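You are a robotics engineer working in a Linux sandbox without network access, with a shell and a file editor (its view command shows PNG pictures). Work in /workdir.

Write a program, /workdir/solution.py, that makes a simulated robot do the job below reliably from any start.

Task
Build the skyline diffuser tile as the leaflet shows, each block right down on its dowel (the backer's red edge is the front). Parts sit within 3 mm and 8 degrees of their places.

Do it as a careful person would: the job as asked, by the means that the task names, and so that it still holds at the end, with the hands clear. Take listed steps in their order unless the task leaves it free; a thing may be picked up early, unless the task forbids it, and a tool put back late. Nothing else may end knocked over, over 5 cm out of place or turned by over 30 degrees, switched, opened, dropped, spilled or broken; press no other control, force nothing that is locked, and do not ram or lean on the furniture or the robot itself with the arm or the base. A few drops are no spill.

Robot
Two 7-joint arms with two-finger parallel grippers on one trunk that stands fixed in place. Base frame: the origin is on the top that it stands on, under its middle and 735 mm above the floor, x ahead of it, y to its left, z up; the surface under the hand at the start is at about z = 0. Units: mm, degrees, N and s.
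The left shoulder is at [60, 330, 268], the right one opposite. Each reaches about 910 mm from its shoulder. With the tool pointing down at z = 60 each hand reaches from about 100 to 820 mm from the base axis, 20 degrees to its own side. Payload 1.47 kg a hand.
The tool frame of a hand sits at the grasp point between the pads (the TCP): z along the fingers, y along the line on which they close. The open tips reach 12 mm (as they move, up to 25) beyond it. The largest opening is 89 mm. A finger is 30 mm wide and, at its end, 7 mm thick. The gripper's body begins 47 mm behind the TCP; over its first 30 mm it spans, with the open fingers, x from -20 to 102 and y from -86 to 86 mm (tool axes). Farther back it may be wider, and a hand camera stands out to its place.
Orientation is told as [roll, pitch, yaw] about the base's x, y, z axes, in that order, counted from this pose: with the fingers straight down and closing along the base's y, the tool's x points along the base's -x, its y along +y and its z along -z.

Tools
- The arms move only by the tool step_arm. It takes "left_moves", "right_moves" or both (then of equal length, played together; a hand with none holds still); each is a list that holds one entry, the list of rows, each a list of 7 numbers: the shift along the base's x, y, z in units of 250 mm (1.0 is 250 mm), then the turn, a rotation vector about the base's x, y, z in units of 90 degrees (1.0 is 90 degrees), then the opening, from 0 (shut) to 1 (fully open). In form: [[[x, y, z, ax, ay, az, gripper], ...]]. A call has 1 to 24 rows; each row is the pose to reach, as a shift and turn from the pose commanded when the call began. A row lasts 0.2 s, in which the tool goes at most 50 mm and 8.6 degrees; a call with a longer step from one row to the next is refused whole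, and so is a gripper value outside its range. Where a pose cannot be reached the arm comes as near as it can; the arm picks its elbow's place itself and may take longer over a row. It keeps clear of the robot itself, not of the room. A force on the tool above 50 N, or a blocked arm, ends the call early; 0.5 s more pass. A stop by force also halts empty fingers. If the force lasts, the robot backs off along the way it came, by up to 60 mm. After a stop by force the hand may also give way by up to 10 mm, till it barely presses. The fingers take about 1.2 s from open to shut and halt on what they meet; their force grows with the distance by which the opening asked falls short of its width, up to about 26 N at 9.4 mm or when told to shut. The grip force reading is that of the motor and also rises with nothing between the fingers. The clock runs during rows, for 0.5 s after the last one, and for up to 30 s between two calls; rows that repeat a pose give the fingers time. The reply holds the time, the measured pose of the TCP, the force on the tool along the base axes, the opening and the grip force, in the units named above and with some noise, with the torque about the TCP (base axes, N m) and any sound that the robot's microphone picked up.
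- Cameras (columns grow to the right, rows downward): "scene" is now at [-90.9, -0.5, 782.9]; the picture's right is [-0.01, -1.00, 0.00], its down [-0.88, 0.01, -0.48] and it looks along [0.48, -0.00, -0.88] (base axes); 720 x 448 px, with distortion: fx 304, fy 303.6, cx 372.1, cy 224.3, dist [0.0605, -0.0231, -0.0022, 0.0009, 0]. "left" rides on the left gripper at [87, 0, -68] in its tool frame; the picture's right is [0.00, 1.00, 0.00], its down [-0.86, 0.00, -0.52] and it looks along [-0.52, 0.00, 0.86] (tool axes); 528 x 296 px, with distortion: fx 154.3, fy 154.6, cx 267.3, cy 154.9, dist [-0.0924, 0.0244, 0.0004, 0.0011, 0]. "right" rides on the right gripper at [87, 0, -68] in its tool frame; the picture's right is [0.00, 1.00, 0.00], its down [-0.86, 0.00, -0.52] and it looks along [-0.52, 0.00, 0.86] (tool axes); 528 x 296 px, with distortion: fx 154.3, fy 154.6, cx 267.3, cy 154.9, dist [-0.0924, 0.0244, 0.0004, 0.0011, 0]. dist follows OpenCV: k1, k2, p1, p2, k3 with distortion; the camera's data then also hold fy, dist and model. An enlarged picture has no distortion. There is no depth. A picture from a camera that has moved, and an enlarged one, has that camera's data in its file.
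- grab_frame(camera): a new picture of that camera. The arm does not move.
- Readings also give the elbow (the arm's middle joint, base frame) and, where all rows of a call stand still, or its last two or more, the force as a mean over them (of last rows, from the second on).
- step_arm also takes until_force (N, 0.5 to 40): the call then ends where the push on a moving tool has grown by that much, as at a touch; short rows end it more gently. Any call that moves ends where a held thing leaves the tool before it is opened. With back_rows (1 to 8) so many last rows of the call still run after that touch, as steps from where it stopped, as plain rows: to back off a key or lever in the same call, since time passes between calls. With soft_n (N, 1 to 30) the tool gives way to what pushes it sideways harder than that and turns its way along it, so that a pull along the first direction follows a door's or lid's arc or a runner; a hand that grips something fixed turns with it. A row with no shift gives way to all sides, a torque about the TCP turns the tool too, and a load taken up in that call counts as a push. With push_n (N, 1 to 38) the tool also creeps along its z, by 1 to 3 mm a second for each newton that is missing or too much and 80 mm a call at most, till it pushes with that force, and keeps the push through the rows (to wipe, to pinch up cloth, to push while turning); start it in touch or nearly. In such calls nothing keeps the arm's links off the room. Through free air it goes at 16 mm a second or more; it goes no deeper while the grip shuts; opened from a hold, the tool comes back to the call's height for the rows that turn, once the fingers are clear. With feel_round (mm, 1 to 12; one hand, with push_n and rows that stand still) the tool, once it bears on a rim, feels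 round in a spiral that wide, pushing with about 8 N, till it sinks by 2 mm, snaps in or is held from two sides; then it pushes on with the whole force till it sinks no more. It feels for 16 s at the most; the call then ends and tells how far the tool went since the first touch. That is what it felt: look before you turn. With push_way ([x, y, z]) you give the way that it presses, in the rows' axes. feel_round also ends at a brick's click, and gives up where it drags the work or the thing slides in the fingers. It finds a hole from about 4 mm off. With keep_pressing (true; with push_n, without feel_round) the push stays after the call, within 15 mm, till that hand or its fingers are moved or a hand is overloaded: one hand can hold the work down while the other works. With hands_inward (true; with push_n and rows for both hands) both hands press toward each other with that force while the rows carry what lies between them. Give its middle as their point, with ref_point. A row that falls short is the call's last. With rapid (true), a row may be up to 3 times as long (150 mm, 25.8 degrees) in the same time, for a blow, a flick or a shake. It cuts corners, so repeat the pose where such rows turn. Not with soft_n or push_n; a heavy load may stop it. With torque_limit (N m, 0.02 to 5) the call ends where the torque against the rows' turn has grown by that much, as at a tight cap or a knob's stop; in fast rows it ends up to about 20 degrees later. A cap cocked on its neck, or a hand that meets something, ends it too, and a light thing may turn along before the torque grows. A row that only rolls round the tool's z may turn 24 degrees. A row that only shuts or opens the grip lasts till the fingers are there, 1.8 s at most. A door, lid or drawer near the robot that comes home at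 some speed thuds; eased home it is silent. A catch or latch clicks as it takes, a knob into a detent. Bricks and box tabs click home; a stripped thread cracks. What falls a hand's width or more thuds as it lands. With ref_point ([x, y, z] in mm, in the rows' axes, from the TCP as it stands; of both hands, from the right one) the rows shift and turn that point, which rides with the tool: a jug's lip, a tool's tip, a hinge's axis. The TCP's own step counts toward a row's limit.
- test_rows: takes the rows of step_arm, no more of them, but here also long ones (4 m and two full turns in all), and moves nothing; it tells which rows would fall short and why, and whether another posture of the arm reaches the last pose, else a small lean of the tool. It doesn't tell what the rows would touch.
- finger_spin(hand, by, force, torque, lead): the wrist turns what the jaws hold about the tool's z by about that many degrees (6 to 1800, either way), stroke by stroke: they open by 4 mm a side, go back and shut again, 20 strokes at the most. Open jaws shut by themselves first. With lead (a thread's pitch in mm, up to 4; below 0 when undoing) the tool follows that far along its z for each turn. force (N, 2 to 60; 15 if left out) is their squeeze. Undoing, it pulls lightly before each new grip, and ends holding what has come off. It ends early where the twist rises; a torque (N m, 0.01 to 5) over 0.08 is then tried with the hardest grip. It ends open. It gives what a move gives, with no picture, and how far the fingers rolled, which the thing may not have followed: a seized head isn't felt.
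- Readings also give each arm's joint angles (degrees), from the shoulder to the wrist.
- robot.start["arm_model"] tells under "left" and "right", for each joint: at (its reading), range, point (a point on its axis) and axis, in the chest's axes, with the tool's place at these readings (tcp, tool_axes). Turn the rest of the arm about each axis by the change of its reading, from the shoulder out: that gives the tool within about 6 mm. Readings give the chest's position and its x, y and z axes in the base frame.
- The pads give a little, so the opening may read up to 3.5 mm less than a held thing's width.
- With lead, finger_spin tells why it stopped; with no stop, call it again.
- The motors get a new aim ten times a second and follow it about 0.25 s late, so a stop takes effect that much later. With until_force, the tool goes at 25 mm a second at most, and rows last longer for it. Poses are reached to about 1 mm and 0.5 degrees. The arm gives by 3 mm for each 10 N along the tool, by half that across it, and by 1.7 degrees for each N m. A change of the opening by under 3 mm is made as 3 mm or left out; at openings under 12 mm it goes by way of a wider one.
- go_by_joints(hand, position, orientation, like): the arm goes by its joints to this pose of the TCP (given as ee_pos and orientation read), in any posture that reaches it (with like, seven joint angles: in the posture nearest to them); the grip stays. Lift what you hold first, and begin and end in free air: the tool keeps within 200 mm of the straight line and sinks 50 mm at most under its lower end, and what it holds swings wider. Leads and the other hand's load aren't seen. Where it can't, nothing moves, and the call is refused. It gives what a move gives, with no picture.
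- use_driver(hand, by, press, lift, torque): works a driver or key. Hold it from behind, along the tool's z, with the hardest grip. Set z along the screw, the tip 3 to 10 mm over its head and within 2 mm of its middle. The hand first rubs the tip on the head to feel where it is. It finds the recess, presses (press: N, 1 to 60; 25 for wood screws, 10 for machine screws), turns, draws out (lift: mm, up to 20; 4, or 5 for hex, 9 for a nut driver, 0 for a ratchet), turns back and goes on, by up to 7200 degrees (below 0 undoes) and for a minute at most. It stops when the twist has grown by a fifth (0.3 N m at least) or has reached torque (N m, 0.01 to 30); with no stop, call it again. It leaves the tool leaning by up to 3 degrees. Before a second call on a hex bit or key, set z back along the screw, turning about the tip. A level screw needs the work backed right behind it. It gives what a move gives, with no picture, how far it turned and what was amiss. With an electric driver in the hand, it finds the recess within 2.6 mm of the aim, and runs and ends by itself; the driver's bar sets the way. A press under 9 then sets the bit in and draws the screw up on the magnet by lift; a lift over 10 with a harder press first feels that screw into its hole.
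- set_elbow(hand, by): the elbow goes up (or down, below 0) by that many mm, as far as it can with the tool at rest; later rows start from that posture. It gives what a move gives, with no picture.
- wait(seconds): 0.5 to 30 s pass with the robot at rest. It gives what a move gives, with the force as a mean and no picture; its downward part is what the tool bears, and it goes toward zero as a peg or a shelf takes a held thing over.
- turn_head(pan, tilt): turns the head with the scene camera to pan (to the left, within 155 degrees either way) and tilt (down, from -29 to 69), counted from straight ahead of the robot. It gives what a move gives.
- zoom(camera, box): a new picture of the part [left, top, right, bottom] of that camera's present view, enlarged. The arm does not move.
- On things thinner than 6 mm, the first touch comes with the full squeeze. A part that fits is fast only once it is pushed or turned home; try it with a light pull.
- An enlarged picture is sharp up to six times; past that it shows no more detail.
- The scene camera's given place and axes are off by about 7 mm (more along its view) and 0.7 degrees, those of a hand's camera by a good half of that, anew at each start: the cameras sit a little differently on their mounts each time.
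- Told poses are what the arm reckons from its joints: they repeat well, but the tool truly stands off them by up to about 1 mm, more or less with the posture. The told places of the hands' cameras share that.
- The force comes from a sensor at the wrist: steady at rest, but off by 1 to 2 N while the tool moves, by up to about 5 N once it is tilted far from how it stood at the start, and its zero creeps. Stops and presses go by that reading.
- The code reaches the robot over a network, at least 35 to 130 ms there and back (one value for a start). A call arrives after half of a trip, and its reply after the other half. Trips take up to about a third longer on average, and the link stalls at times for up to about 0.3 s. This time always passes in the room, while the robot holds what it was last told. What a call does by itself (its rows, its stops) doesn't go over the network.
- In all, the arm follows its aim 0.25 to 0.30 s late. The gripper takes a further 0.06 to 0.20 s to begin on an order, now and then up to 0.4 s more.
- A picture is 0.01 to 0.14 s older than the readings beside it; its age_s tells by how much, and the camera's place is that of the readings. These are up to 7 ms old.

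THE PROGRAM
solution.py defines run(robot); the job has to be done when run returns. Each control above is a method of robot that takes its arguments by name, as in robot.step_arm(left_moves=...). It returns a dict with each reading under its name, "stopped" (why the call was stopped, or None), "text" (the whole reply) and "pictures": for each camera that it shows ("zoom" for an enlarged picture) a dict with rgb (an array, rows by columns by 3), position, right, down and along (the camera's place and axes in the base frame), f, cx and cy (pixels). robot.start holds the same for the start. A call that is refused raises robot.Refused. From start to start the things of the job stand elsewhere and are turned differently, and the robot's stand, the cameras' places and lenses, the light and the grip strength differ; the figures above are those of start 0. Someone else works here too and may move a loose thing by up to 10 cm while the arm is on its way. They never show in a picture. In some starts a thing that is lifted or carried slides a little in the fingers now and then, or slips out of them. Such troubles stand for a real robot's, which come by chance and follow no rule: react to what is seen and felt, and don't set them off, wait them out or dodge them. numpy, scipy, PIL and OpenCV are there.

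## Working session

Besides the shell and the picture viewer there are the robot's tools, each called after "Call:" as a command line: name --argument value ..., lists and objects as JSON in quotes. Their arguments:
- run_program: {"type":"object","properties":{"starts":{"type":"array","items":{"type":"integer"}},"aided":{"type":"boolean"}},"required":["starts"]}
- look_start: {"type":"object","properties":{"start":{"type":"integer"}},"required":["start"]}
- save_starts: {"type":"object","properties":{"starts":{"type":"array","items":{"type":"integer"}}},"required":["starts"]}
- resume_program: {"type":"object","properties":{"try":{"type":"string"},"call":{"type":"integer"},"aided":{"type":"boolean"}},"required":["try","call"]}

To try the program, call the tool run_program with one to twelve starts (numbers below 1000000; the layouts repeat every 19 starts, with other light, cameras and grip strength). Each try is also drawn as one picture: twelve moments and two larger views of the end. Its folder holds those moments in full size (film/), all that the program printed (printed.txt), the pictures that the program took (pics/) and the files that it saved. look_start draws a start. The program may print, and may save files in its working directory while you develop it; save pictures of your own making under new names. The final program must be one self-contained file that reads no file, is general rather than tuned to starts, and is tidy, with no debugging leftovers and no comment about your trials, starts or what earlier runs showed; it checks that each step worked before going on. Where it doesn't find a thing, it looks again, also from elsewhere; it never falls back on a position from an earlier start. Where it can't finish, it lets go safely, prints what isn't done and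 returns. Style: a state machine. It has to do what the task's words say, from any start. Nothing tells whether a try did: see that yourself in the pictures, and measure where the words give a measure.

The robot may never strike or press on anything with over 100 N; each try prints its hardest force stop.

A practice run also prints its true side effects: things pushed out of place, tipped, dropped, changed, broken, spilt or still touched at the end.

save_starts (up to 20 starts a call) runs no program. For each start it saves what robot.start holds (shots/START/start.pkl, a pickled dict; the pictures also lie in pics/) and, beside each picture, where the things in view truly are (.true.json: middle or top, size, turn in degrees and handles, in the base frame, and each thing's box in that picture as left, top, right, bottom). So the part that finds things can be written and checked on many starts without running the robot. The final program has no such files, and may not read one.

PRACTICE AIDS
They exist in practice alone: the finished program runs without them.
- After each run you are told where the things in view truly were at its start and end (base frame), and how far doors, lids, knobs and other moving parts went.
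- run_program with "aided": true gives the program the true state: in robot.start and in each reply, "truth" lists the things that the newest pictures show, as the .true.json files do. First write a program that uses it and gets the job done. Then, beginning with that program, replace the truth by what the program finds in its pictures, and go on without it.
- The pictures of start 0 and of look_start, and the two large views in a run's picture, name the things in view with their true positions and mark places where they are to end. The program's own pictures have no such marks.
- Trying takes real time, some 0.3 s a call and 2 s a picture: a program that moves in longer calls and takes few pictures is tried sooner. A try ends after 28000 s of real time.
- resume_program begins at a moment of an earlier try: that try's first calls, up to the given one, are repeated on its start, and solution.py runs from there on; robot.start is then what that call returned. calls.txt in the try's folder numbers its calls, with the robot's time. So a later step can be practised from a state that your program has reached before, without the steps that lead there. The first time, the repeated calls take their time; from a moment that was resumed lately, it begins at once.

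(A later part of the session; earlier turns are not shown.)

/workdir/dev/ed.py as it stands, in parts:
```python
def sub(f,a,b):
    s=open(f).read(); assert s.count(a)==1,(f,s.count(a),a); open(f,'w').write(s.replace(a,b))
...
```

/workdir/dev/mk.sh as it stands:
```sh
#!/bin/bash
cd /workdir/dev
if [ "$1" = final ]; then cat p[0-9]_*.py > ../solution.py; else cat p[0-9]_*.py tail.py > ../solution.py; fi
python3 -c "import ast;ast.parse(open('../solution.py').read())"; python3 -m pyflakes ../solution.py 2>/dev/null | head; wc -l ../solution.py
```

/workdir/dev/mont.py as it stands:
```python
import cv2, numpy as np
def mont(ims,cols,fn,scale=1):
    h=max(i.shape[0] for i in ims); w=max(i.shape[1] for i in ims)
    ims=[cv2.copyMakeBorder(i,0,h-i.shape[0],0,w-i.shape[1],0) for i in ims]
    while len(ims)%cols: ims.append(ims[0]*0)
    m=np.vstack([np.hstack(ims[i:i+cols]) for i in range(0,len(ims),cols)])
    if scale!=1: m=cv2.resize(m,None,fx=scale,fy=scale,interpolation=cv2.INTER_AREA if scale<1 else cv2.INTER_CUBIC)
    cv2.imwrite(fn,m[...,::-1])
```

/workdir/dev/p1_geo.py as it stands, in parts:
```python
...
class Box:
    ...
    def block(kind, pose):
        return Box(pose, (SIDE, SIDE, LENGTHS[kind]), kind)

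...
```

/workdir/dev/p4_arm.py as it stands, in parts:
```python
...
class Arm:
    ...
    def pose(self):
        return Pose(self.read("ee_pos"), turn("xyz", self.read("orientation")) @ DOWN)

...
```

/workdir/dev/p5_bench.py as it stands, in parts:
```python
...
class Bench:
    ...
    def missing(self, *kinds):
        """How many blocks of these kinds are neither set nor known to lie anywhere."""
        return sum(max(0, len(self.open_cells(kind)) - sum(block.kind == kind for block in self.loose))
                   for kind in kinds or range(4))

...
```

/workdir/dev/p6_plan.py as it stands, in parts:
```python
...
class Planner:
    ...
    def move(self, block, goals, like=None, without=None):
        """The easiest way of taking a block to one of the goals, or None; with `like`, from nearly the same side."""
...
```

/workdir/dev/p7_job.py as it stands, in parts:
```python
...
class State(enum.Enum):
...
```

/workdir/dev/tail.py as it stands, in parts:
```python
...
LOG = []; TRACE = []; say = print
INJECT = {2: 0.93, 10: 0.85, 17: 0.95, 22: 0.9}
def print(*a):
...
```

```bash
cd /workdir; cat dev/p5_*.py dev/p6_*.py
```

```text
# ---------------------------------------------------------------- what is known of the table

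TRUNK = [Pillar(Pose.level(0, 0, 30), (110, 110, 60)), box_between((-60, -25, 0), (28, 25, 300))]
WORK_AREA = (-600, 355, -535, 570)  # from the backer's middle; beyond it are walls and other kits


class Bench:
    """The backer, the leaflet with its plan, the blocks that are set and those that are still loose."""

    def __init__(self, arms):
        self.arm_feet = [Pillar(Pose.level(*arm.shoulder[:2], 165), (130, 130, 330)) for arm in arms]
        self.backer = self.leaflet = self.plan = None
        self.placed, self.loose = {}, []
        self.taken_spots = []  # of the table, where a block was to be set down but met something

    @property
    def furniture(self):
        stand = [self.leaflet.nudged(45, 0, 0, 0, 0, 0).grown((50, 5, 5))] if self.leaflet else []
        return [*stand, *TRUNK, *self.arm_feet]

    @property
    def fixed(self):
        return [self.backer, *self.furniture, *self.placed.values()]

    @property
    def backer_parts(self):
        """The plate and the four rims, each with the kind of block that it is coloured like."""
        edge, frame = BACKER_SIZE[0] / 2, self.backer.pose.at_height(0)
        rim = box_between((edge - 8, -edge, 0), (edge, edge, BACKER_SIZE[2]), ORANGE)
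        parts = [rim.carried(Pose.level(0, 0, 0, yaw)) for yaw in (0, 90, 180, 270)]
        return [part.carried(frame) for part in (*parts, box_between((-edge, -edge, 0), (edge, edge, PLATE_Z), PALE))]

    def obstacles(self, *but):
        """All that a hand has to keep clear of."""
        _, back, right, left = WORK_AREA
        limits = [box_between((back, -999, 0), (999, 999, 999)), box_between((-999, left, 0), (999, 999, 999)),
                  box_between((-999, -999, 0), (999, right, 280))]
        limits = [box.carried(Pose.level(*self.backer.pose.p[:2], 0)) for box in limits]
        dowels = [Pillar(seated(self.backer, cell, BROWN).pose.at_height(DOWEL_TOP_Z / 2), (8, 8, DOWEL_TOP_Z))
                  for cell in CELLS if cell not in self.placed]
        return [box for box in self.fixed + self.loose + dowels + limits if box not in but]

    def clipped(self, area):
        """The part of an area in which a block of this kit can be."""
        limits = np.repeat(self.backer.pose.p[:2], 2) + WORK_AREA + [20, -20, 20, -20]
        return np.clip(area, limits[[0, 0, 2, 2]], limits[[1, 1, 3, 3]])

    def open_cells(self, kind):
        return [cell for cell in CELLS if self.plan[cell] == kind and cell not in self.placed]

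    def seats(self, kind):
        """The open seats for this kind that no loose block lies over."""
        seats = [seated(self.backer, cell, kind) for cell in self.open_cells(kind)]
        return [seat for seat in seats if not any(overlap(seat.grown((6, 6, 200)), block) for block in self.loose)]

    def cell_under(self, block):
        """The cell that a block stands on; None if it is elsewhere."""
        return next((cell for cell in CELLS if apart(seated(self.backer, cell, BROWN), block) < 10), None)

    @property
    def step(self):
        """The kind of block that the leaflet asks for now; None when the tile is full."""
        return next((kind for kind in range(4) if self.open_cells(kind)), None)

    def missing(self, *kinds):
        """How many blocks of these kinds are neither set nor known to lie anywhere."""
        return sum(max(0, len(self.open_cells(kind)) - sum(block.kind == kind for block in self.loose))
                   for kind in kinds or range(4))

    def take(self, block):
        """Forget a block where it is, be it loose or set."""
        self.loose = [other for other in self.loose if not overlap(other, block)]
        self.placed = {cell: other for cell, other in self.placed.items() if not overlap(other, block)}

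    def add(self, block):
        """Note a block: as set if it sits right in one of its seats, else as loose."""
        cell = self.cell_under(block)
        seat = cell in self.open_cells(block.kind) and seated(self.backer, cell, block.kind)
        if seat and np.abs(seat.distance(block.corners)).max() < 3:
            self.placed[cell] = seat
        else:
            self.loose.append(block)

    def update(self, views, area):
        """Take in what the views show of the loose blocks in the area; returns those that they show."""
        known = [block for block in self.loose if inside(area, block)]
        found = [block for block, score in find_blocks(views, self.clipped(area), self.fixed, known)
                 if score > 0.72 or any(old.kind == block.kind and overlap(old, block) for old in known)]
        unseen = [old for old in self.loose if not any(overlap(old, block) for block in found)]
        gone = [old for old in unseen if old in known and share_shown(views, old, self.fixed + found) > 0.8
                and (len(views) > 1 or colour_share(views, old) < 0.5)]
        self.loose = found + [old for old in unseen if old not in gone]
        return found

    def add_fallen(self, views, area):
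        """Look in the views for the missing blocks, however they lie; returns those that are found."""
        found = []
        for kind in range(4):
            while self.missing(kind):
                known = [*self.backer_parts, *self.furniture, *self.placed.values(), *self.loose]
                block = find_fallen(views, kind, known, self.clipped(area))
                if not block:
                    break
                self.add(block)
                found.append(block)
        return [block for block in found if block in self.loose]

    def looks_set(self, views, cell):
        """Whether the views show nothing amiss with the block of this cell."""
        seat = self.placed[cell]
        others = [box.grown(-0.5) for box in self.placed.values() if box is not seat]
        top = seat.pose @ lattice((-12, 0, 12), (-12, 0, 12), [seat.half[2]])
        right = np.concatenate([view.colours(top)[view.sees(top, others), seat.kind] for view in views])
        block, support = fit_box(views, seat, (3, 2, 1), (0.7, 0.7, 4, 0, 0, 3), others)
        return len(right) < 9 or (right.mean() > 0.2 and (support < 0.8 or block.bottom < PLATE_Z + 10))

    def search_places(self, first):
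        """Places that together cover the table, from this one outward."""
        places = lattice((130, 320, 500), self.backer.pose.p[1] + np.array([-340, -115, 115, 340]), [0])
        return [first * [1, 1, 0], *sorted(places, key=lambda place: np.linalg.norm(place - first))]

    def free_spots(self, block, away_from=(), lying=False):
        """The block in a few poses at each of a few spots of open table, the best spots first."""
        x, y = self.backer.pose.p[:2]
        spots = lattice(np.arange(145, x + 230, 25), np.arange(y - 400, y + 401, 25), [10])
        others = [box for box in self.fixed + self.loose + self.taken_spots if box is not block]
        room = np.min([box.distance(spots) for box in others] + [self.backer.distance(spots) - 15]
                      + [box.distance(spots) - 50 for box in away_from]
                      + [box.distance(spots) - 110 for box in self.arm_feet], axis=0)
        merit = np.minimum(room, 90) - np.linalg.norm(spots - block.pose.p, axis=1) / 10
        merit[room < (max(25 + block.half[2], 45) if lying else 45)] = -np.inf
        poses = []
        for _ in range(4 if block.upright else 8):
            if np.isfinite(merit.max()):
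                spot = spots[merit.argmax(), :2]
                merit[np.linalg.norm(spots[:, :2] - spot, axis=1) < 60] = -np.inf
                if lying:
                    poses += [Pose.level(*spot, SIDE / 2, yaw).nudged([0, 0, 0, 0, 90, 0]) for yaw in range(0, 360, 45)]
                else:
                    poses += [Pose.level(*spot, block.half[2], yaw) for yaw in (0, 30, 60)]
        return [Box.block(block.kind, pose) for pose in poses]


# ---------------------------------------------------------------- planning a pick and its placing

LOOK_Z = 300.0  # of the TCP while a hand looks down or goes by its joints
RELEASE_OPENING = SIDE + 7
CARRY_GAP = 16.0
ELBOW_ROOM = 480.0  # to the left of the backer's middle, where the table meets a wall
FOOT_ROOM = 195.0  # from the axis of an arm's foot to a hand that looks down
LEANS = range(-165, 181, 15)


@dataclass(frozen=True, eq=False)
class Grasp:
    pose: Pose  # of the tool in the block's axes
    opening: float
    cost: float


@dataclass(frozen=True, eq=False)
class Move:
    """One block's way from where it is to its goal."""
    arm: Arm
    twist: float
    block: Box
    grasp: Grasp
    way_in: list  # tool poses: looking down at the block, over it, near it, round it
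    route: list  # tool poses from there to over the goal
    goal: Box
    cost: float

    @property
    def tool(self):
        return self.way_in[-1]


@functools.lru_cache
def grasps(kind, lean):
    """Grips across a block by a tool that leans so far from the block's axis, the best first."""
    block, axes = Box.block(kind, Pose.level(0, 0, 0)), turn("y", lean) @ DOWN
    pad = lattice(np.arange(-13.5, 15, 3), [0], FINGERTIP - np.arange(1.5, 21, 3))
    body = hand_points(SIDE)[hand_points(SIDE)[:, 2] < -45]
    depths = np.r_[-1, 4, 11, np.arange(LENGTHS[kind] - 4, 14, -12)]
    found = []
    for aside, depth in itertools.product((0, 8, -8, 15, -15), depths):
        pose = Pose([aside, 0, block.half[2] - depth] - (FINGERTIP - 10) * axes[:, 2], axes)
        hold = (block.distance(pose @ pad) < 0).mean()
        if hold > 0.4 and block.distance(pose @ body).min() > 6:
            cost = 4.2 * (1 - hold) + abs(aside) / 15 + max(depth - 11, 0) / 30
            found += [Grasp(pose, 52, cost), Grasp(pose, 45, cost + 1.5)]
    return sorted(found, key=lambda grasp: grasp.cost)


def clearance(points, obstacles, enough=12.0):
    """The least distance of the points from the table and the obstacles, up to what is enough."""
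    low, high = points.min(0), points.max(0)
    enough = min(enough, low[2])
    for box in obstacles:
        if enough > 0 and (box.bounds[0] < high + enough).all() and (box.bounds[1] > low - enough).all():
            enough = min(enough, box.distance(points).min())
    return enough


def quarter_turns(block):
    return [block.nudged(0, 0, 0, 0, 0, yaw) for yaw in (0, 90, 180, 270)]


def lie_alike(a, b, reach):
    return apart(a, b) < reach and a.pose.R[:, 2] @ b.pose.R[:, 2] > 0.95


def squared(held):
    """A block in the tool frame once the closing pads have centred it and turned it flat against them."""
    flat = Rotation.align_vectors([[0, 1, 0]], [held.pose.R[:, 1]])[0].as_matrix() @ held.pose.R
    return replace(held, pose=Pose(held.pose.p * [1, 0, 1], flat))


def tilt_cost(axes):
    """Grows as a tool with these axes leans; infinite where it leans too far."""
    tilt = np.degrees(np.arccos(np.clip(-axes[2, 2], -1, 1)))
    return tilt / 12 + tilt ** 2 / 600 if tilt < 63 and abs(axes[2, 1]) < 0.72 else np.inf


def way_in(block, tool, obstacles):
    """Tool poses from the look at a block down to the grip; the last stretch runs along the pads."""
    closing = tool.R[:, 1]
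    look = tool_down(*block.pose.p[:2], LOOK_Z, np.degrees(np.arctan2(-closing[0], closing[1])))
    for foot in (box for box in obstacles if isinstance(box, Pillar) and box.top > LOOK_Z):
        away = (look.p - foot.pose.p) * [1, 1, 0]
        look = look.shifted(unit(away) * max(FOOT_ROOM - np.linalg.norm(away), 0))
    near = tool.shifted(35 * unit(UP - closing[2] * closing))
    tops = max(box.top for box in [block, *obstacles] if box.kind >= 0 and apart(box, block) < 200)
    lowest = (near @ hand_points(SIDE))[:, 2].min()
    return [look, near.shifted(UP * max(tops + 20 - lowest, 0)), near, tool]


class Planner:
    def __init__(self, bench, arms):
        self.bench, self.arms = bench, arms
        self.failures = []  # moves whose grip did not work out
        self.laid = []  # blocks as they have been laid down on the way to standing

    def has_failed(self, arm, twist, tool):
        return any(arm is move.arm and twist == move.twist and np.linalg.norm(tool.p - move.tool.p) < 15
                   and np.linalg.norm(turn_between(tool.R, move.tool.R)) < 8 for move in self.failures)

    def lookout(self, point, heading, distance):
        """An arm and a tool pose whose camera looks at the point along this heading, from so far; or None."""
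        obstacles = self.bench.obstacles()
        for off, arm in itertools.product((0, 20, -20), sorted(self.arms, key=lambda arm: -arm.side * point[1])):
            place = point + turn("z", heading + off)[:, 0] * (arm.mount.p[0] - distance)
            tool = tool_down(*place[:2], LOOK_Z, heading + off)
            joints = arm.posture(tool)
            if (joints is not None and self.has_room(arm, joints, obstacles)
                    and clearance(tool @ hand_points(FULL_OPENING), obstacles) > 10):
                return arm, tool

    def has_room(self, arm, joints, obstacles):
        """Whether the forearm is clear of the wall, the trunk and what stands on the table."""
        limbs = arm.chain.limbs(joints)
        return (limbs[0, 1] < self.bench.backer.pose.p[1] + ELBOW_ROOM and np.hypot(*limbs.T[:2]).min() > 110
                and clearance(limbs, [box for box in obstacles if box not in self.bench.arm_feet], 60) == 60)

    def follow(self, arm, joints, poses, obstacles):
        """The joint angles after straight moves through the poses; None if the arm would bind or hit something."""
        for pose in along(poses, 60, 20):
            joints = arm.chain.solve(pose, joints)
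            if not arm.chain.within_limits(joints) or not self.has_room(arm, joints, obstacles):
                return None
        return joints

    def awkwardness(self, arm, tool, joints):
        """Grows as the hand or the elbow reaches far out, and as the arm is stretched or folded."""
        middle = self.bench.backer.pose.p
        hand, elbow = tool @ hand_points(SIDE)[::7] - middle, arm.chain.limbs(joints)[0] - middle
        beyond = [np.abs(hand[:, 1]).max() - 430, hand[:, 0].max() - 250, 2 * (elbow[1] - ELBOW_ROOM + 40),
                  2 * (90 - joints[3]), 4 * (joints[3] - 163), -arm.side * tool.p[1] / 4]
        return np.maximum(beyond, 0).sum() / 15

    def route(self, arm, joints, held, start, end, obstacles):
        """Tool poses that lift a held block (in the tool frame) clear, take it across and end over `end`; or None."""
        load = np.vstack([hand_points(SIDE)[::7], held.skin(20)])
        hang = max(pose.p[2] - (pose @ load)[:, 2].min() for pose in [start, *along([start, end], 1000, 10)])
        least = max(start.p[2] + 15, end.p[2] + 15, hang + (max(LENGTHS) if self.bench.missing() > 1 else 0) + 20)
        halfway = start.toward(end, 0.5).R
        for corner in ([], [[end.p[0], start.p[1], 0]], [[start.p[0], end.p[1], 0]]):
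            stops = [start, *[Pose(np.array(place), halfway) for place in corner], end]
            path = along(stops, 25, 8)
            heights = (z for z in np.arange(least, hang + 200, 13)
                       if all(clearance(pose.at_height(z) @ load, obstacles, CARRY_GAP) == CARRY_GAP for pose in path))
            for z in itertools.islice(heights, 0, 5, 4):
                route = [pose.at_height(z) for pose in stops]
                if self.follow(arm, joints, [start, *route, end], obstacles) is not None:
                    return route

    def ends(self, held, start, goals, obstacles):
        """The goals where the hand has room to let go, each after its cost and the tool's pose; the easiest first."""
        ends = [(goal.pose @ held.pose.inverse, goal) for goal in goals]
        ends = [(tilt_cost(end.R) + np.linalg.norm(turn_between(start.R, end.R)) / 90
                 + np.linalg.norm(end.p - start.p) / 200, end, goal)
                for end, goal in ends if tilt_cost(end.R) < np.inf and clearance(end @ hand_points(SIDE), []) > 3]
        for cost, end, goal in sorted(ends, key=lambda entry: entry[0]):
            if clearance(end @ hand_points(RELEASE_OPENING), obstacles) > 1.5:
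                yield cost, end, goal

    def best_goal(self, arm, joints, held, start, goals, obstacles):
        """The goal that the held block is brought to most easily, with its route and its cost; or None."""
        for cost, end, goal in itertools.islice(self.ends(held, start, goals, obstacles), 12):
            route = self.route(arm, joints, held, start, end, obstacles)
            if route:
                return goal, route, cost

    def grips(self, block, goals, obstacles, like):
        """For each side from which the hand can take the block, the best grasp that suits one of the goals."""
        sides = [(tilt_cost(turned.pose.R @ turn("y", lean) @ DOWN), turned, lean)
                 for turned in quarter_turns(block) for lean in LEANS]
        for cost, turned, lean in sorted((side for side in sides if side[0] < np.inf), key=lambda side: side[0]):
            axes = turn("y", lean) @ DOWN
            facing = [goal for goal in goals if tilt_cost(goal.pose.R @ axes) < np.inf]
            if not facing or (like and np.linalg.norm(turn_between(turned.pose.R @ axes, like.tool.R)) > 20):
                continue
            for grasp in grasps(block.kind, lean):
                tool = turned.pose @ grasp.pose
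                gap = clearance(tool @ hand_points(grasp.opening), obstacles)
                if gap > 3.5 and any(self.ends(replace(turned, pose=grasp.pose.inverse), tool, facing, obstacles)):
                    yield cost, cost + grasp.cost + (12 - gap) ** 2 / 12, turned, grasp
                    break

    def postures(self, way, obstacles, like):
        """Each arm and twist with which the tool can come down this way, and the joint angles at its end."""
        for arm, twist in [(like.arm, like.twist)] if like else itertools.product(self.arms, (0, 150, -150)):
            if self.has_failed(arm, twist, way[-1]) or (twist and np.linalg.norm((way[-1].p - arm.shoulder)[:2]) > 220):
                continue
            joints = arm.posture(way[0], twist)
            joints = None if joints is None else self.follow(arm, joints, way, obstacles)
            if joints is not None:
                yield arm, twist, joints

    def move(self, block, goals, like=None, without=None):
        """The easiest way of taking a block to one of the goals, or None; with `like`, from nearly the same side."""
        obstacles, best = self.bench.obstacles(block, without), None
        goals = [turned for goal in goals for turned in quarter_turns(goal)]
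        for least, grip_cost, turned, grasp in self.grips(block, goals, obstacles, like):
            if best and least >= best.cost - 3:
                break
            way, held = way_in(block, turned.pose @ grasp.pose, obstacles), replace(turned, pose=grasp.pose.inverse)
            if any(clearance(pose @ hand_points(grasp.opening), obstacles) < 3 for pose in along(way, 25, 15)):
                continue
            for arm, twist, joints in self.postures(way, obstacles, like):
                cost = grip_cost + abs(twist) / 15 + self.awkwardness(arm, way[-1], joints)
                if not best or cost < best.cost - 1:
                    goal, route, more = self.best_goal(arm, joints, held, way[-1], goals, obstacles) or (None, None, 0)
                    if goal and (not best or cost + more < best.cost):
                        best = Move(arm, twist, turned, grasp, way, route, goal, cost + more)
        return best

    def move_aside(self, block, away_from=()):
        """A move that stands the block on open table, or else lays it down, best so that it can then be stood up."""
        bench = self.bench
        move = self.move(block, bench.free_spots(block, away_from))
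        if move or block.upright:
            return move
        goals = [goal for goal in bench.free_spots(block, away_from, lying=True)
                 if not any(lie_alike(goal, other, 40) for other in [block, *self.laid])]
        moves = []
        while len(moves) < 10 and (move := self.move(block, goals)):
            moves.append(move)
            if self.move(move.goal, bench.free_spots(block), without=block):
                moves = [move]
                break
            goals = [goal for goal in goals if not lie_alike(goal, move.goal, 150)]
        if moves:
            move = max(moves, key=lambda move: apart(move.goal, block))
            self.laid.append(move.goal)
            return move

    def can_take(self, block, without=None):
        """Whether a hand could take the block away, be it only to lay it down."""
        return self.move(block, self.bench.free_spots(block, lying=not block.upright), without=without) is not None

    def make_room(self, wanted, others):
        """A move that takes away one of the others, which keep the hands from the wanted block."""
        near = sorted((block for block in others if 0 < apart(block, wanted) < 150), key=lambda b: apart(b, wanted))
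        in_the_way = itertools.chain((block for block in near if self.can_take(wanted, without=block)),
                                     (block for block in near if block in self.bench.loose and apart(block, wanted) < 90))
        return next(filter(None, (self.move_aside(block, [wanted]) for block in in_the_way)), None)

    def next_move(self, busy_arm):
        """Clear the tile of what fell on it; then a block of the present step goes to its seat, or on the way there."""
        bench = self.bench
        for block in bench.loose:
            if bench.backer.distance(block.skin(15) * [1, 1, 0]).min() < 1:
                move = self.move_aside(block) or self.make_room(block, [*bench.loose, *bench.placed.values()])
                if move:
                    return move
        blocks = [block for block in bench.loose if block.kind == bench.step]
        direct = filter(None, (self.move(block, bench.seats(block.kind)) for block in blocks if block.upright))
        move = min(direct, key=lambda move: move.cost + 2 * (move.arm is not busy_arm), default=None)
        for block in blocks:
            move = move or self.move_aside(block) or self.make_room(block, bench.loose)
        return move
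```

```bash
cd /workdir; cat dev/p7_*.py
```

```text
# ---------------------------------------------------------------- the job

class State(enum.Enum):
    FIND_BACKER = enum.auto()
    CALIBRATE = enum.auto()
    READ_PLAN = enum.auto()
    SURVEY = enum.auto()
    SEARCH = enum.auto()
    CHOOSE = enum.auto()
    APPROACH = enum.auto()
    GRIP = enum.auto()
    CARRY = enum.auto()
    REROUTE = enum.auto()
    AIM = enum.auto()
    SEAT = enum.auto()
    SET_DOWN = enum.auto()
    RELEASE = enum.auto()
    LOST = enum.auto()
    INSPECT = enum.auto()
    GIVE_UP = enum.auto()
    DONE = enum.auto()


class Job:
    """Each state is the method of its name, which returns the next state."""

    def __init__(self, robot):
        self.link = Link(robot)
        self.arms = [Arm(self.link, "left"), Arm(self.link, "right")]
        self.bench = Bench(self.arms)
        self.planner = Planner(self.bench, self.arms)
        self.scene_error = np.zeros(6)
        self.clue = np.array([130.0, 0.0, 0.0])  # where a missing block is looked for first
        self.unfound = 0  # blocks that the last search did not find
        self.move = None  # the move under way
        self.held = None  # its block in the tool frame
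        self.down = None  # the tool pose at which that block is right down
        self.tries = collections.Counter()
        self.problem = "there were too many setbacks"

    def run(self):
        state = State.FIND_BACKER
        for _ in range(500):
            state = getattr(self, state.name.lower())()
            if state is State.DONE:
                return
        self.give_up()

    # ---- helpers

    def stop(self, problem):
        self.problem = problem
        return State.GIVE_UP

    def may_try(self, what, times):
        self.tries[what] += 1
        return self.tries[what] <= times

    def go(self, arm, pose, twist=0):
        """Take one hand to a pose high over the table while the other is parked; tells whether it got there."""
        if pose is not arm.home and not self.park(self.arms[arm is self.arms[0]]):
            return False
        if arm.pose.p[2] < LOOK_Z - 60:
            arm.move(arm.commanded.at_height(LOOK_Z))
        return arm.travel(pose, twist)

    def park(self, *arms):
        return all([arm.is_at(arm.home) or self.go(arm, arm.home) for arm in arms or self.arms])

    def scene_picture(self, points):
        return self.link.zoom("scene", camera_pose(self.link.start["pictures"]["scene"]), points)

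    def looks(self, point, headings, distance, corners):
        """Views by the hands' cameras of what lies between the corners, along each heading that can be had."""
        for heading in headings:
            lookout = self.planner.lookout(point, heading, distance)
            if lookout and self.go(*lookout):
                yield lookout[0].view(corners)

    def pictures_of_the_middle(self):
        yield self.scene_picture(lattice((100, 520), (-300, 300), (0,)))
        for x, y, arm in itertools.product((330, 420), (0, 120), self.arms):
            if self.go(arm, tool_down(x, arm.side * y, LOOK_Z, 30 * arm.side)):
                yield arm.picture(area_corners(area_round(arm.pose.p, 220), 0))

    def views_behind_the_backer(self):
        middle = self.bench.backer.pose.p
        self.park()
        scene = View(self.scene_picture(middle + lattice((130, 380), (-380, 320), (0, 200))), self.scene_error)
        yield scene
        plans = [leaflet_at(*guess).pose @ PLAN_MIDDLE for guess in leaflet_guesses(scene, self.bench.backer)[:1]]
        for plan in [*plans, *(middle + lattice([210], (-200, 0, 200), [50]))]:
            yield from self.looks(plan, (20, -20), 130, plan + lattice((-110, 110), (-200, 280), (-50, 100)))

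    def examine(self, block):
        """Look at the ends of a fallen block to see which of them has the hole."""
        for end in sorted((1, -1), key=lambda end: -end * block.pose.R[2, 2]):
            axis = end * block.pose.R[:, 2]
            heading = np.degrees(np.arctan2(-axis[1], -axis[0]))
            for view in self.looks(block.pose.p, heading + np.array([0, 35, -35]), 120 + 200 * np.hypot(*axis[:2]),
                                   block.grown(25).corners):
                behind = [box for box in self.bench.fixed + self.bench.loose if box is not block]
                turned = right_way_round(view, rate_block([view], block, behind, (3, 2, 1), (2, 2, 1, 1, 1, 2))[0], behind)
                if turned:
                    flipped = turned.pose.R[:, 2] @ block.pose.R[:, 2] < 0
                    return block.nudged(0, 0, 0, 0, 180 * flipped, 0)
        return block

    def give_up_grip(self):
        """Note that this grip did not work out, and take the hand back up."""
        move, arm = self.move, self.move.arm
        self.planner.failures.append(move)
        if arm.pose.p[2] < move.way_in[1].p[2] - 3:
            arm.move(*[pose for pose in move.way_in[2::-1] if pose.p[2] > arm.pose.p[2]], step=12.0)
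        return State.APPROACH

    # ---- states: getting to know the table

    def find_backer(self):
        if not self.park():
            return self.stop("the hands could not be moved out of the way")
        self.bench.backer = next(filter(None, map(find_backer, self.pictures_of_the_middle())), None)
        return State.CALIBRATE if self.bench.backer else self.stop("the backer was not found")

    def calibrate(self):
        """Each hand looks at the backer from several sides, which tells how its camera sits."""
        bench = self.bench
        for arm in self.arms:
            pictures = []
            for yaw, aside, z in ((0, 50, 180), (0, -50, 180), (90, 50, 240), (90, -50, 180), (180, 0, 180)):
                spot = Pose.level(*bench.backer.pose.p, arm.side * yaw) @ [40, aside, 0]
                pose = tool_down(*spot[:2], z, arm.side * yaw)
                if arm.travel(pose) if pictures else self.go(arm, pose):
                    pictures.append(arm.picture(bench.backer.grown((20, 20, 0)).corners))
            backer, error, support = calibrate(pictures, bench.backer, 12, 4) if len(pictures) > 2 else (None, None, 0)
            if support < 0.75:
                return (State.FIND_BACKER if self.may_try("calibrate", 2) else
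                        self.stop(f"the {arm.name} hand's camera does not make out the backer"))
            bench.backer, arm.backer, arm.mount_error = backer, backer, error
        self.park()
        picture = self.scene_picture(bench.backer.grown((120, 160, 0)).corners)
        _, error, support = calibrate([picture], bench.backer, 0.01, 7)
        self.scene_error = error * (support > 0.6)
        return State.READ_PLAN

    def read_plan(self):
        for view in self.views_behind_the_backer():
            found = read_leaflet(view, self.bench.backer)
            if found:
                self.bench.leaflet, self.bench.plan = found
                return State.SURVEY
        return self.stop("the leaflet could not be read")

    def survey(self):
        """Find the loose blocks with the scene camera, half of the table at a time."""
        self.park()
        for area in ((0, 640, -50, 540), (0, 640, -540, 50)):
            near, far = sorted(area[2:], key=abs)
            points = [[0, near, 0], [0, 0.75 * far, 0], [620, far, 100], [620, near, 100]]
            self.bench.update([View(self.scene_picture(points), self.scene_error)], area)
        return State.CHOOSE

    def search(self):
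        """Look at one place after another from several sides till no block is missing."""
        bench = self.bench
        for place in bench.search_places(self.clue):
            area = area_round(place, 135)
            views = list(self.looks(place, 45 + 20 * self.tries["search"] + np.arange(0, 360, 90), 190,
                                    area_corners(area_round(place, 120), 80)))
            if len(views) > 1:
                bench.update(views, area)
                for block in bench.add_fallen(views, area):
                    bench.loose[bench.loose.index(block)] = self.examine(block)
            if not bench.missing():
                break
        self.unfound = bench.missing()
        return State.CHOOSE

    def choose(self):
        bench, kind = self.bench, self.bench.step
        if kind is None:
            return State.INSPECT
        self.unfound = min(self.unfound, bench.missing())
        if bench.missing() > self.unfound:
            return State.SEARCH
        if not any(block.kind == kind for block in bench.loose):
            return State.SEARCH if self.may_try("search", 2) else self.stop(f"a {KINDS[kind]} block was not found")
        move = self.planner.next_move(self.move and self.move.arm)
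        if move:
            self.move = move
            bench.take(move.block)
            bench.loose.append(move.block)
            return State.APPROACH
        if not self.may_try("search", 3):
            return self.stop(f"the hands cannot get at a {KINDS[kind]} block")
        self.planner.failures.clear()
        self.clue = next(block for block in bench.loose if block.kind == kind).pose.p
        bench.loose = [block for block in bench.loose if block.kind != kind]
        return State.SEARCH

    # ---- states: moving a block

    def approach(self):
        """Go over the block and look at it and its neighbours anew."""
        bench, move, arm = self.bench, self.move, self.move.arm
        if not self.go(arm, move.way_in[0], move.twist):
            self.planner.failures.append(move)
            return State.CHOOSE
        self.clue = move.block.pose.p
        view = arm.view(area_corners(area_round(self.clue, 105), 60))
        found = bench.update([view], area_round(self.clue, 125))
        block = next((block for block in found if block.kind == move.block.kind and overlap(block, move.block)), None)
        if block is None:
            self.planner.failures.append(move)
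            bench.loose = [other for other in bench.loose if other is not move.block]
            return State.CHOOSE
        turned = abs(block.pose.R[2, 2]) > 0.8 and right_way_round(view, block, bench.obstacles(block)) or block
        bench.loose[bench.loose.index(block)] = turned
        goals = bench.seats(block.kind) if bench.cell_under(move.goal) else [move.goal]
        again = self.planner.move(turned, goals, like=move)
        if again is None:
            self.planner.failures.append(move)
            return State.CHOOSE
        bench.loose[bench.loose.index(turned)] = again.block
        self.move = again
        return State.GRIP

    def grip(self):
        """Come down round the block, see that it is still there, and shut the fingers on it."""
        bench, move, arm = self.bench, self.move, self.move.arm
        _, over, near, tool = move.way_in
        if not arm.can_follow([over, near, tool, *move.route, move.goal.pose @ move.grasp.pose]):
            self.planner.failures.append(move)
            return State.CHOOSE
        arm.opening = move.grasp.opening
        if not (arm.move(over) and arm.move(near, tool, step=5.0, until_force=6)):
            return self.give_up_grip()
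        view = arm.view(move.block.grown(15).corners)
        block, score = rate_block([view], move.block, bench.obstacles(move.block))
        if score < 0.35 or np.linalg.norm(block.pose.p - move.block.pose.p) > 5:
            return self.give_up_grip()
        arm.set_opening(0)
        bench.take(move.block)
        if not arm.holds_block:
            arm.set_opening(move.grasp.opening)
            return self.give_up_grip()
        self.held = squared(block.carried(arm.pose.inverse))
        self.tries["seat"] = self.tries["reroute"] = 0
        return State.CARRY

    def carry(self):
        move, arm = self.move, self.move.arm
        end = move.goal.pose @ self.held.pose.inverse
        route = self.planner.route(arm, arm.read("joint angles"), self.held, arm.commanded, end, self.bench.obstacles())
        arrived = arm.move(arm.commanded.shifted(UP * 10), step=5.0) and arm.move(*route or move.route)
        if not arm.holds_block:
            return State.LOST
        return State.AIM if arrived else State.REROUTE

    def reroute(self):
        """The held block cannot go where it was meant to: choose open table for it instead."""
        bench, arm = self.bench, self.move.arm
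        block, obstacles = self.held.carried(arm.pose), bench.obstacles()
        for lying in (False, True) if self.may_try("reroute", 4) else ():
            goals = [goal for spot in bench.free_spots(block, lying=lying) for goal in quarter_turns(spot)]
            found = self.planner.best_goal(arm, arm.read("joint angles"), self.held, arm.commanded, goals, obstacles)
            if found:
                self.move = replace(self.move, goal=found[0], route=found[1])
                return State.CARRY
        return self.stop("there is no way to a place for the block in the hand")

    def aim(self):
        """Hold the block just over what lies below, and see how it sits in the hand and over the tile."""
        bench, move, arm = self.bench, self.move, self.move.arm
        goal, cell = move.goal.pose, bench.cell_under(move.goal)
        tops = [block.top for block in bench.placed.values() if apart(block, move.goal) < 60]
        rise = UP * (max([DOWEL_TOP_Z, *tops]) + 12 - move.goal.bottom)
        if cell:
            arm.feel_down((goal @ self.held.pose.inverse).p[2] + rise[2], step=5.0)
        if not arm.holds_block:
            return State.LOST
        block = self.held.carried(arm.pose)
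        view = arm.view(np.vstack([block.grown(12).corners, area_corners(area_round(goal.p, 55), 20)]))
        block = fit_held(view, block)
        self.held = block.carried(arm.pose.inverse)
        if cell:
            view.covers.append(block.grown(1.5))
            tile, share = fit_tile(view, arm.backer, [seated(arm.backer, at, bench.plan[at]) for at in bench.placed])
            goal = (tile if share > 0.5 else arm.backer).pose @ bench.backer.pose.inverse @ goal
        tool = goal @ self.held.pose.inverse
        over = tool.at_height(max(tool.p[2] + rise[2], arm.commanded.p[2]))
        if np.linalg.norm(turn_between(arm.pose.R, tool.R)) > 0.6:
            arm.move(over)
        foot = [0, 0, 10 - self.held.half[2]]
        self.down = Pose(goal @ foot - arm.pose.R @ (self.held.pose @ foot), arm.commanded.R)
        arm.move(self.down.at_height(over.p[2] - 3))
        return State.SEAT if cell else State.SET_DOWN

    def seat(self):
        """Lower the block till it is right down; where it catches, let it give way or move it off the catch."""
        arm, floor, nudge = self.move.arm, self.down.p[2], np.zeros(3)
        for _ in range(6):
            free = arm.feel_down(floor - 5)
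            caught = arm.pose.p[2] - floor
            if free or not arm.holds_block:
                break
            if caught < 1.5:
                return State.RELEASE
            catch = arm.press(9 if caught > 8 else 16, self.held.carried(arm.pose).bottom)
            height = arm.pose.p[2] - floor
            if arm.holds_block and height < (2 if caught > 8 else 4):
                return State.RELEASE
            if height > caught - 3:
                nudge -= 0.9 * unit(catch)
                if np.linalg.norm(nudge) > 2 or not arm.back_off(13):
                    break
                arm.move(self.down.shifted(nudge).at_height(arm.pose.p[2]))
        if not arm.holds_block:
            return State.LOST
        arm.back_off(max(self.move.route[-1].p[2] - arm.pose.p[2], 13))
        return State.CARRY if self.may_try("seat", 2) else State.REROUTE

    def set_down(self):
        arm = self.move.arm
        arm.feel_down(self.down.p[2] - 10, step=4.0)
        if not arm.holds_block:
            return State.LOST
        if arm.pose.p[2] < self.down.p[2] + 22 or self.tries["reroute"] > 2:
            return State.RELEASE
        self.bench.taken_spots.append(self.move.goal)
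        return State.REROUTE

    def release(self):
        arm = self.move.arm
        arm.set_opening(RELEASE_OPENING)
        if arm.read("gripper_width") < SIDE + 3:
            return self.stop("the fingers do not open")
        self.held = None
        self.bench.add(self.move.goal)
        if not arm.back_off(35):
            return self.stop("the hand does not come away from a block")
        return State.CHOOSE

    def lost(self):
        """The block has left the hand; it will be looked for under where the hand is."""
        arm = self.move.arm
        self.held, self.clue = None, arm.pose.p
        arm.set_opening(RELEASE_OPENING)
        arm.back_off(35)
        return State.CHOOSE

    # ---- states: the end

    def inspect(self):
        """Look at the full tile; what seems amiss is looked at from other sides before it is done anew."""
        bench, doubtful = self.bench, CELLS
        tile = bench.backer.grown((0, 0, max(LENGTHS))).corners.clip([-np.inf, -np.inf, 0])
        for headings, distance in (((45, 135, 225), 70), ((0, 90, 180, 270), 120)):
            views = list(self.looks(bench.backer.pose.p, headings, distance, tile))
            doubtful = [cell for cell in doubtful if not views or not bench.looks_set(views, cell)]
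            if not doubtful:
                if not self.park():
                    return self.stop("a hand is not back at its rest")
                print("The tile is built: all sixteen blocks are down on their dowels.")
                return State.DONE
        if not views or not self.may_try("inspect", 2):
            return self.stop(f"the blocks at (row, column) {doubtful} are not seen to be right down")
        self.clue = bench.placed[doubtful[0]].pose.p
        for cell in doubtful:
            del bench.placed[cell]
        return State.CHOOSE

    def give_up(self):
        """Put down what is in the hand, take the hands away and tell what is left to do."""
        if self.held:
            arm = self.move.arm
            arm.feel_down(arm.pose.p[2] - self.held.carried(arm.pose).bottom - 5, step=4.0)
            arm.set_opening(RELEASE_OPENING)
            arm.back_off(35)
        self.park()
        left = [f"{len(self.bench.open_cells(kind))} {name}" for kind, name in enumerate(KINDS)
                if self.bench.plan and self.bench.open_cells(kind)]
        print(f"Not finished: {self.problem}. Blocks still to set: "
              f"{', '.join(left) or ('none' if self.bench.plan else 'all')}.")
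        return State.DONE


def run(robot):
    Job(robot).run()
```

```bash
cd /workdir/dev; cat ed.py; cat v1.py; cat v8.py; cat lib.py; nproc; free -g
```

```text
def sub(f,a,b):
    s=open(f).read(); assert s.count(a)==1,(f,s.count(a),a); open(f,'w').write(s.replace(a,b))
def cut(f,a,z,b):
    s=open(f).read(); assert s.count(a)==1,(f,s.count(a),a); i=s.index(a); j=s.index(z,i+len(a)) if z else len(s); open(f,'w').write(s[:i]+b+s[j:])
from lib import *
import sys
ims=[]
for run in sys.argv[1:]:
    S=shots(run); st=int(run.split('start')[1]); T=truth(st)
    sv=[s for s in S if s.state=='survey']; nxt=S[S.index(sv[-1])+1]
    for t in T:
        if not any(b.kind==t.kind and apart(b,t)<8 for b in nxt.loose): print(run,'missed',t.kind,t.pose.p)
    s=sv[0]; v=s.view(); im=s.pic['rgb'].copy()
    for b in nxt.loose: draw(im,v,b)
    ims.append(im); print(im.shape)
cv2.imwrite('/tmp/a.png',np.hstack([cv2.copyMakeBorder(i,0,max(j.shape[0] for j in ims)-i.shape[0],0,0,0) for i in ims])[...,::-1])
from lib import *
import sys
class R: pass
run,call=sys.argv[1],int(sys.argv[2]); st=int(run.split('start')[1])
s=[s for s in shots(run) if s.call==call][0]
r=R(); r.start=pickle.load(open(f'../shots/{st%19}/start.pkl','rb')); link=Link(r); arms=[Arm(link,'left'),Arm(link,'right')]
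b=Bench(arms); b.backer,b.leaflet,b.plan,b.loose=s.backer,s.leaflet,PLAN,list(s.loose); b.placed={c:seated(b.backer,c,PLAN[c]) for c in s.placed}
v=s.view(); tgt=min(b.loose,key=lambda x:np.linalg.norm(x.pose.p[:2]-s.tool.p[:2])); print('target',tgt.pose.p,tgt.pose.yaw)
F=find_blocks([v],area_round(tgt.pose.p,125),b.fixed,[x for x in b.loose if inside(area_round(tgt.pose.p,125),x)])
im=cv2.resize(s.pic['rgb'],None,fx=2,fy=2)
for x,sc in F: print(x.kind,x.pose.p,round(x.pose.yaw,1),round(sc,2)); draw(im,v,x,k=2)
cv2.imwrite(sys.argv[3],im[...,::-1])
import os,glob,pickle,json,time
D=os.path.dirname(os.path.abspath(__file__))
exec(''.join(open(f).read() for f in sorted(glob.glob(D+'/p[0-9]_*.py'))))
from mont import mont
np.set_printoptions(suppress=True,precision=2,linewidth=180)
def truth(start):
    T=json.load(open(f'{D}/../shots/{start%19}/pics/000_scene.true.json'))['things']
    return [Box.block(int(round(t['size'][2]/25.4))-1,Pose.level(*t['centre'][:2],t['size'][2]/2,t['yaw'])) for t in T]
def draw(im,view,box,col=(255,0,0),k=1):
    c=((view.project(box.corners)+.5)*k-.5)*16
    for i in range(8):
        for b in (1,2,4):
            if not i&b: cv2.line(im,tuple(c[i].astype(int)),tuple(c[i|b].astype(int)),col,1,cv2.LINE_AA,4)
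class Shot: pass
def shots(run):
    """the zooms of a run with the program's state at the time"""
    L=pickle.load(open(f'{D}/../runs/{run}/log.pkl','rb')); F=sorted(glob.glob(f'{D}/../runs/{run}/pics/*_zoom.png')); out=[]; st=''; n=0
    for e in L:
        if e['t']=='state': st=e['name']
        if e['t']!='zoom': continue
        s=Shot(); s.state=st; s.call=e['call']; s.cam=e['kw']['camera']; s.file=F[n]; n+=1
        s.pic=dict(e['pic'],rgb=cv2.imread(s.file)[...,::-1].copy()); z=pickle.loads(e['state']); s.z=z; s.truth=e['r'].get('truth')
        s.loose=[Box.block(k,Pose(p,R)) for k,p,R in z['loose']]; s.placed=z['placed']
        s.held=z['held'] and Box.block(z['held'][0],Pose(*z['held'][1:])); s.backer=z['backer'] and backer_at(*z['backer']); s.leaflet=z['leaflet'] and Box(Pose(*z['leaflet']),SHEET)
        if s.cam=='scene': s.err=z['se']; s.covers=[]
        else:
            s.err=z['me'][s.cam]; s.tool=Pose(np.array(z['rd'][s.cam+'_ee_pos']),turn('xyz',z['rd'][s.cam+'_orientation'])@DOWN)
            s.covers=[p.carried(s.tool).grown(1.0) for p in fingers(z['rd'][s.cam+'_gripper_width'])]
        s.view=lambda s=s:View(s.pic,s.err,s.covers); out.append(s)
    return out
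PLAN=dict(zip(CELLS,['BGOP'.index(c) for c in 'OBPGPGOBBOGPGPBO']))
2
               total        used        free      shared  buff/cache   available
Mem:               3           0           3           0           0           3
Swap:              0           0           0
```

```bash
cd /workdir/dev; python3 - <<'E'
from ed import *
sub('tail.py','INJECT = {2: 0.93, 10: 0.85, 17: 0.95, 22: 0.9}','INJECT = {}')
sub('p5_bench.py','''        self.taken_spots = []  # of the table, where a block was to be set down but met something
''','''        self.taken_spots = []  # of the table, where a block was to be set down but met something
        self.dropped = {}  # for the kind of a dropped block, how many are loose once it is found
''')
sub('p5_bench.py','''        return sum(max(0, len(self.open_cells(kind)) - sum(block.kind == kind for block in self.loose))
                   for kind in kinds or range(4))
''','''        return sum(max(0, max(len(self.open_cells(kind)), self.dropped.get(kind, 0)) - len(self.of_kind(kind)))
                   for kind in kinds or range(4))
''')
sub('p5_bench.py','''    def open_cells(self, kind):
''','''    def of_kind(self, kind):
        return [block for block in self.loose if block.kind == kind]

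    def open_cells(self, kind):
''')
sub('p7_job.py','''        self.unfound = bench.missing()
        return State.CHOOSE
''','''        bench.dropped.clear()
        self.unfound = bench.missing()
        return State.CHOOSE
''')
sub('p7_job.py','''        arm = self.move.arm
        self.held, self.clue = None, arm.pose.p
''','''        bench, arm = self.bench, self.move.arm
        bench.dropped[self.held.kind] = len(bench.of_kind(self.held.kind)) + 1
        self.held, self.clue = None, arm.pose.p
''')
sub('p7_job.py','if not any(block.kind == kind for block in bench.loose):','if not bench.of_kind(kind):')
sub('p7_job.py','self.clue = next(block for block in bench.loose if block.kind == kind).pose.p','self.clue = bench.of_kind(kind)[0].pose.p')
sub('p6_plan.py','blocks = [block for block in bench.loose if block.kind == bench.step]','blocks = bench.of_kind(bench.step)')
E
./mk.sh
```

```text
1867 ../solution.py
```

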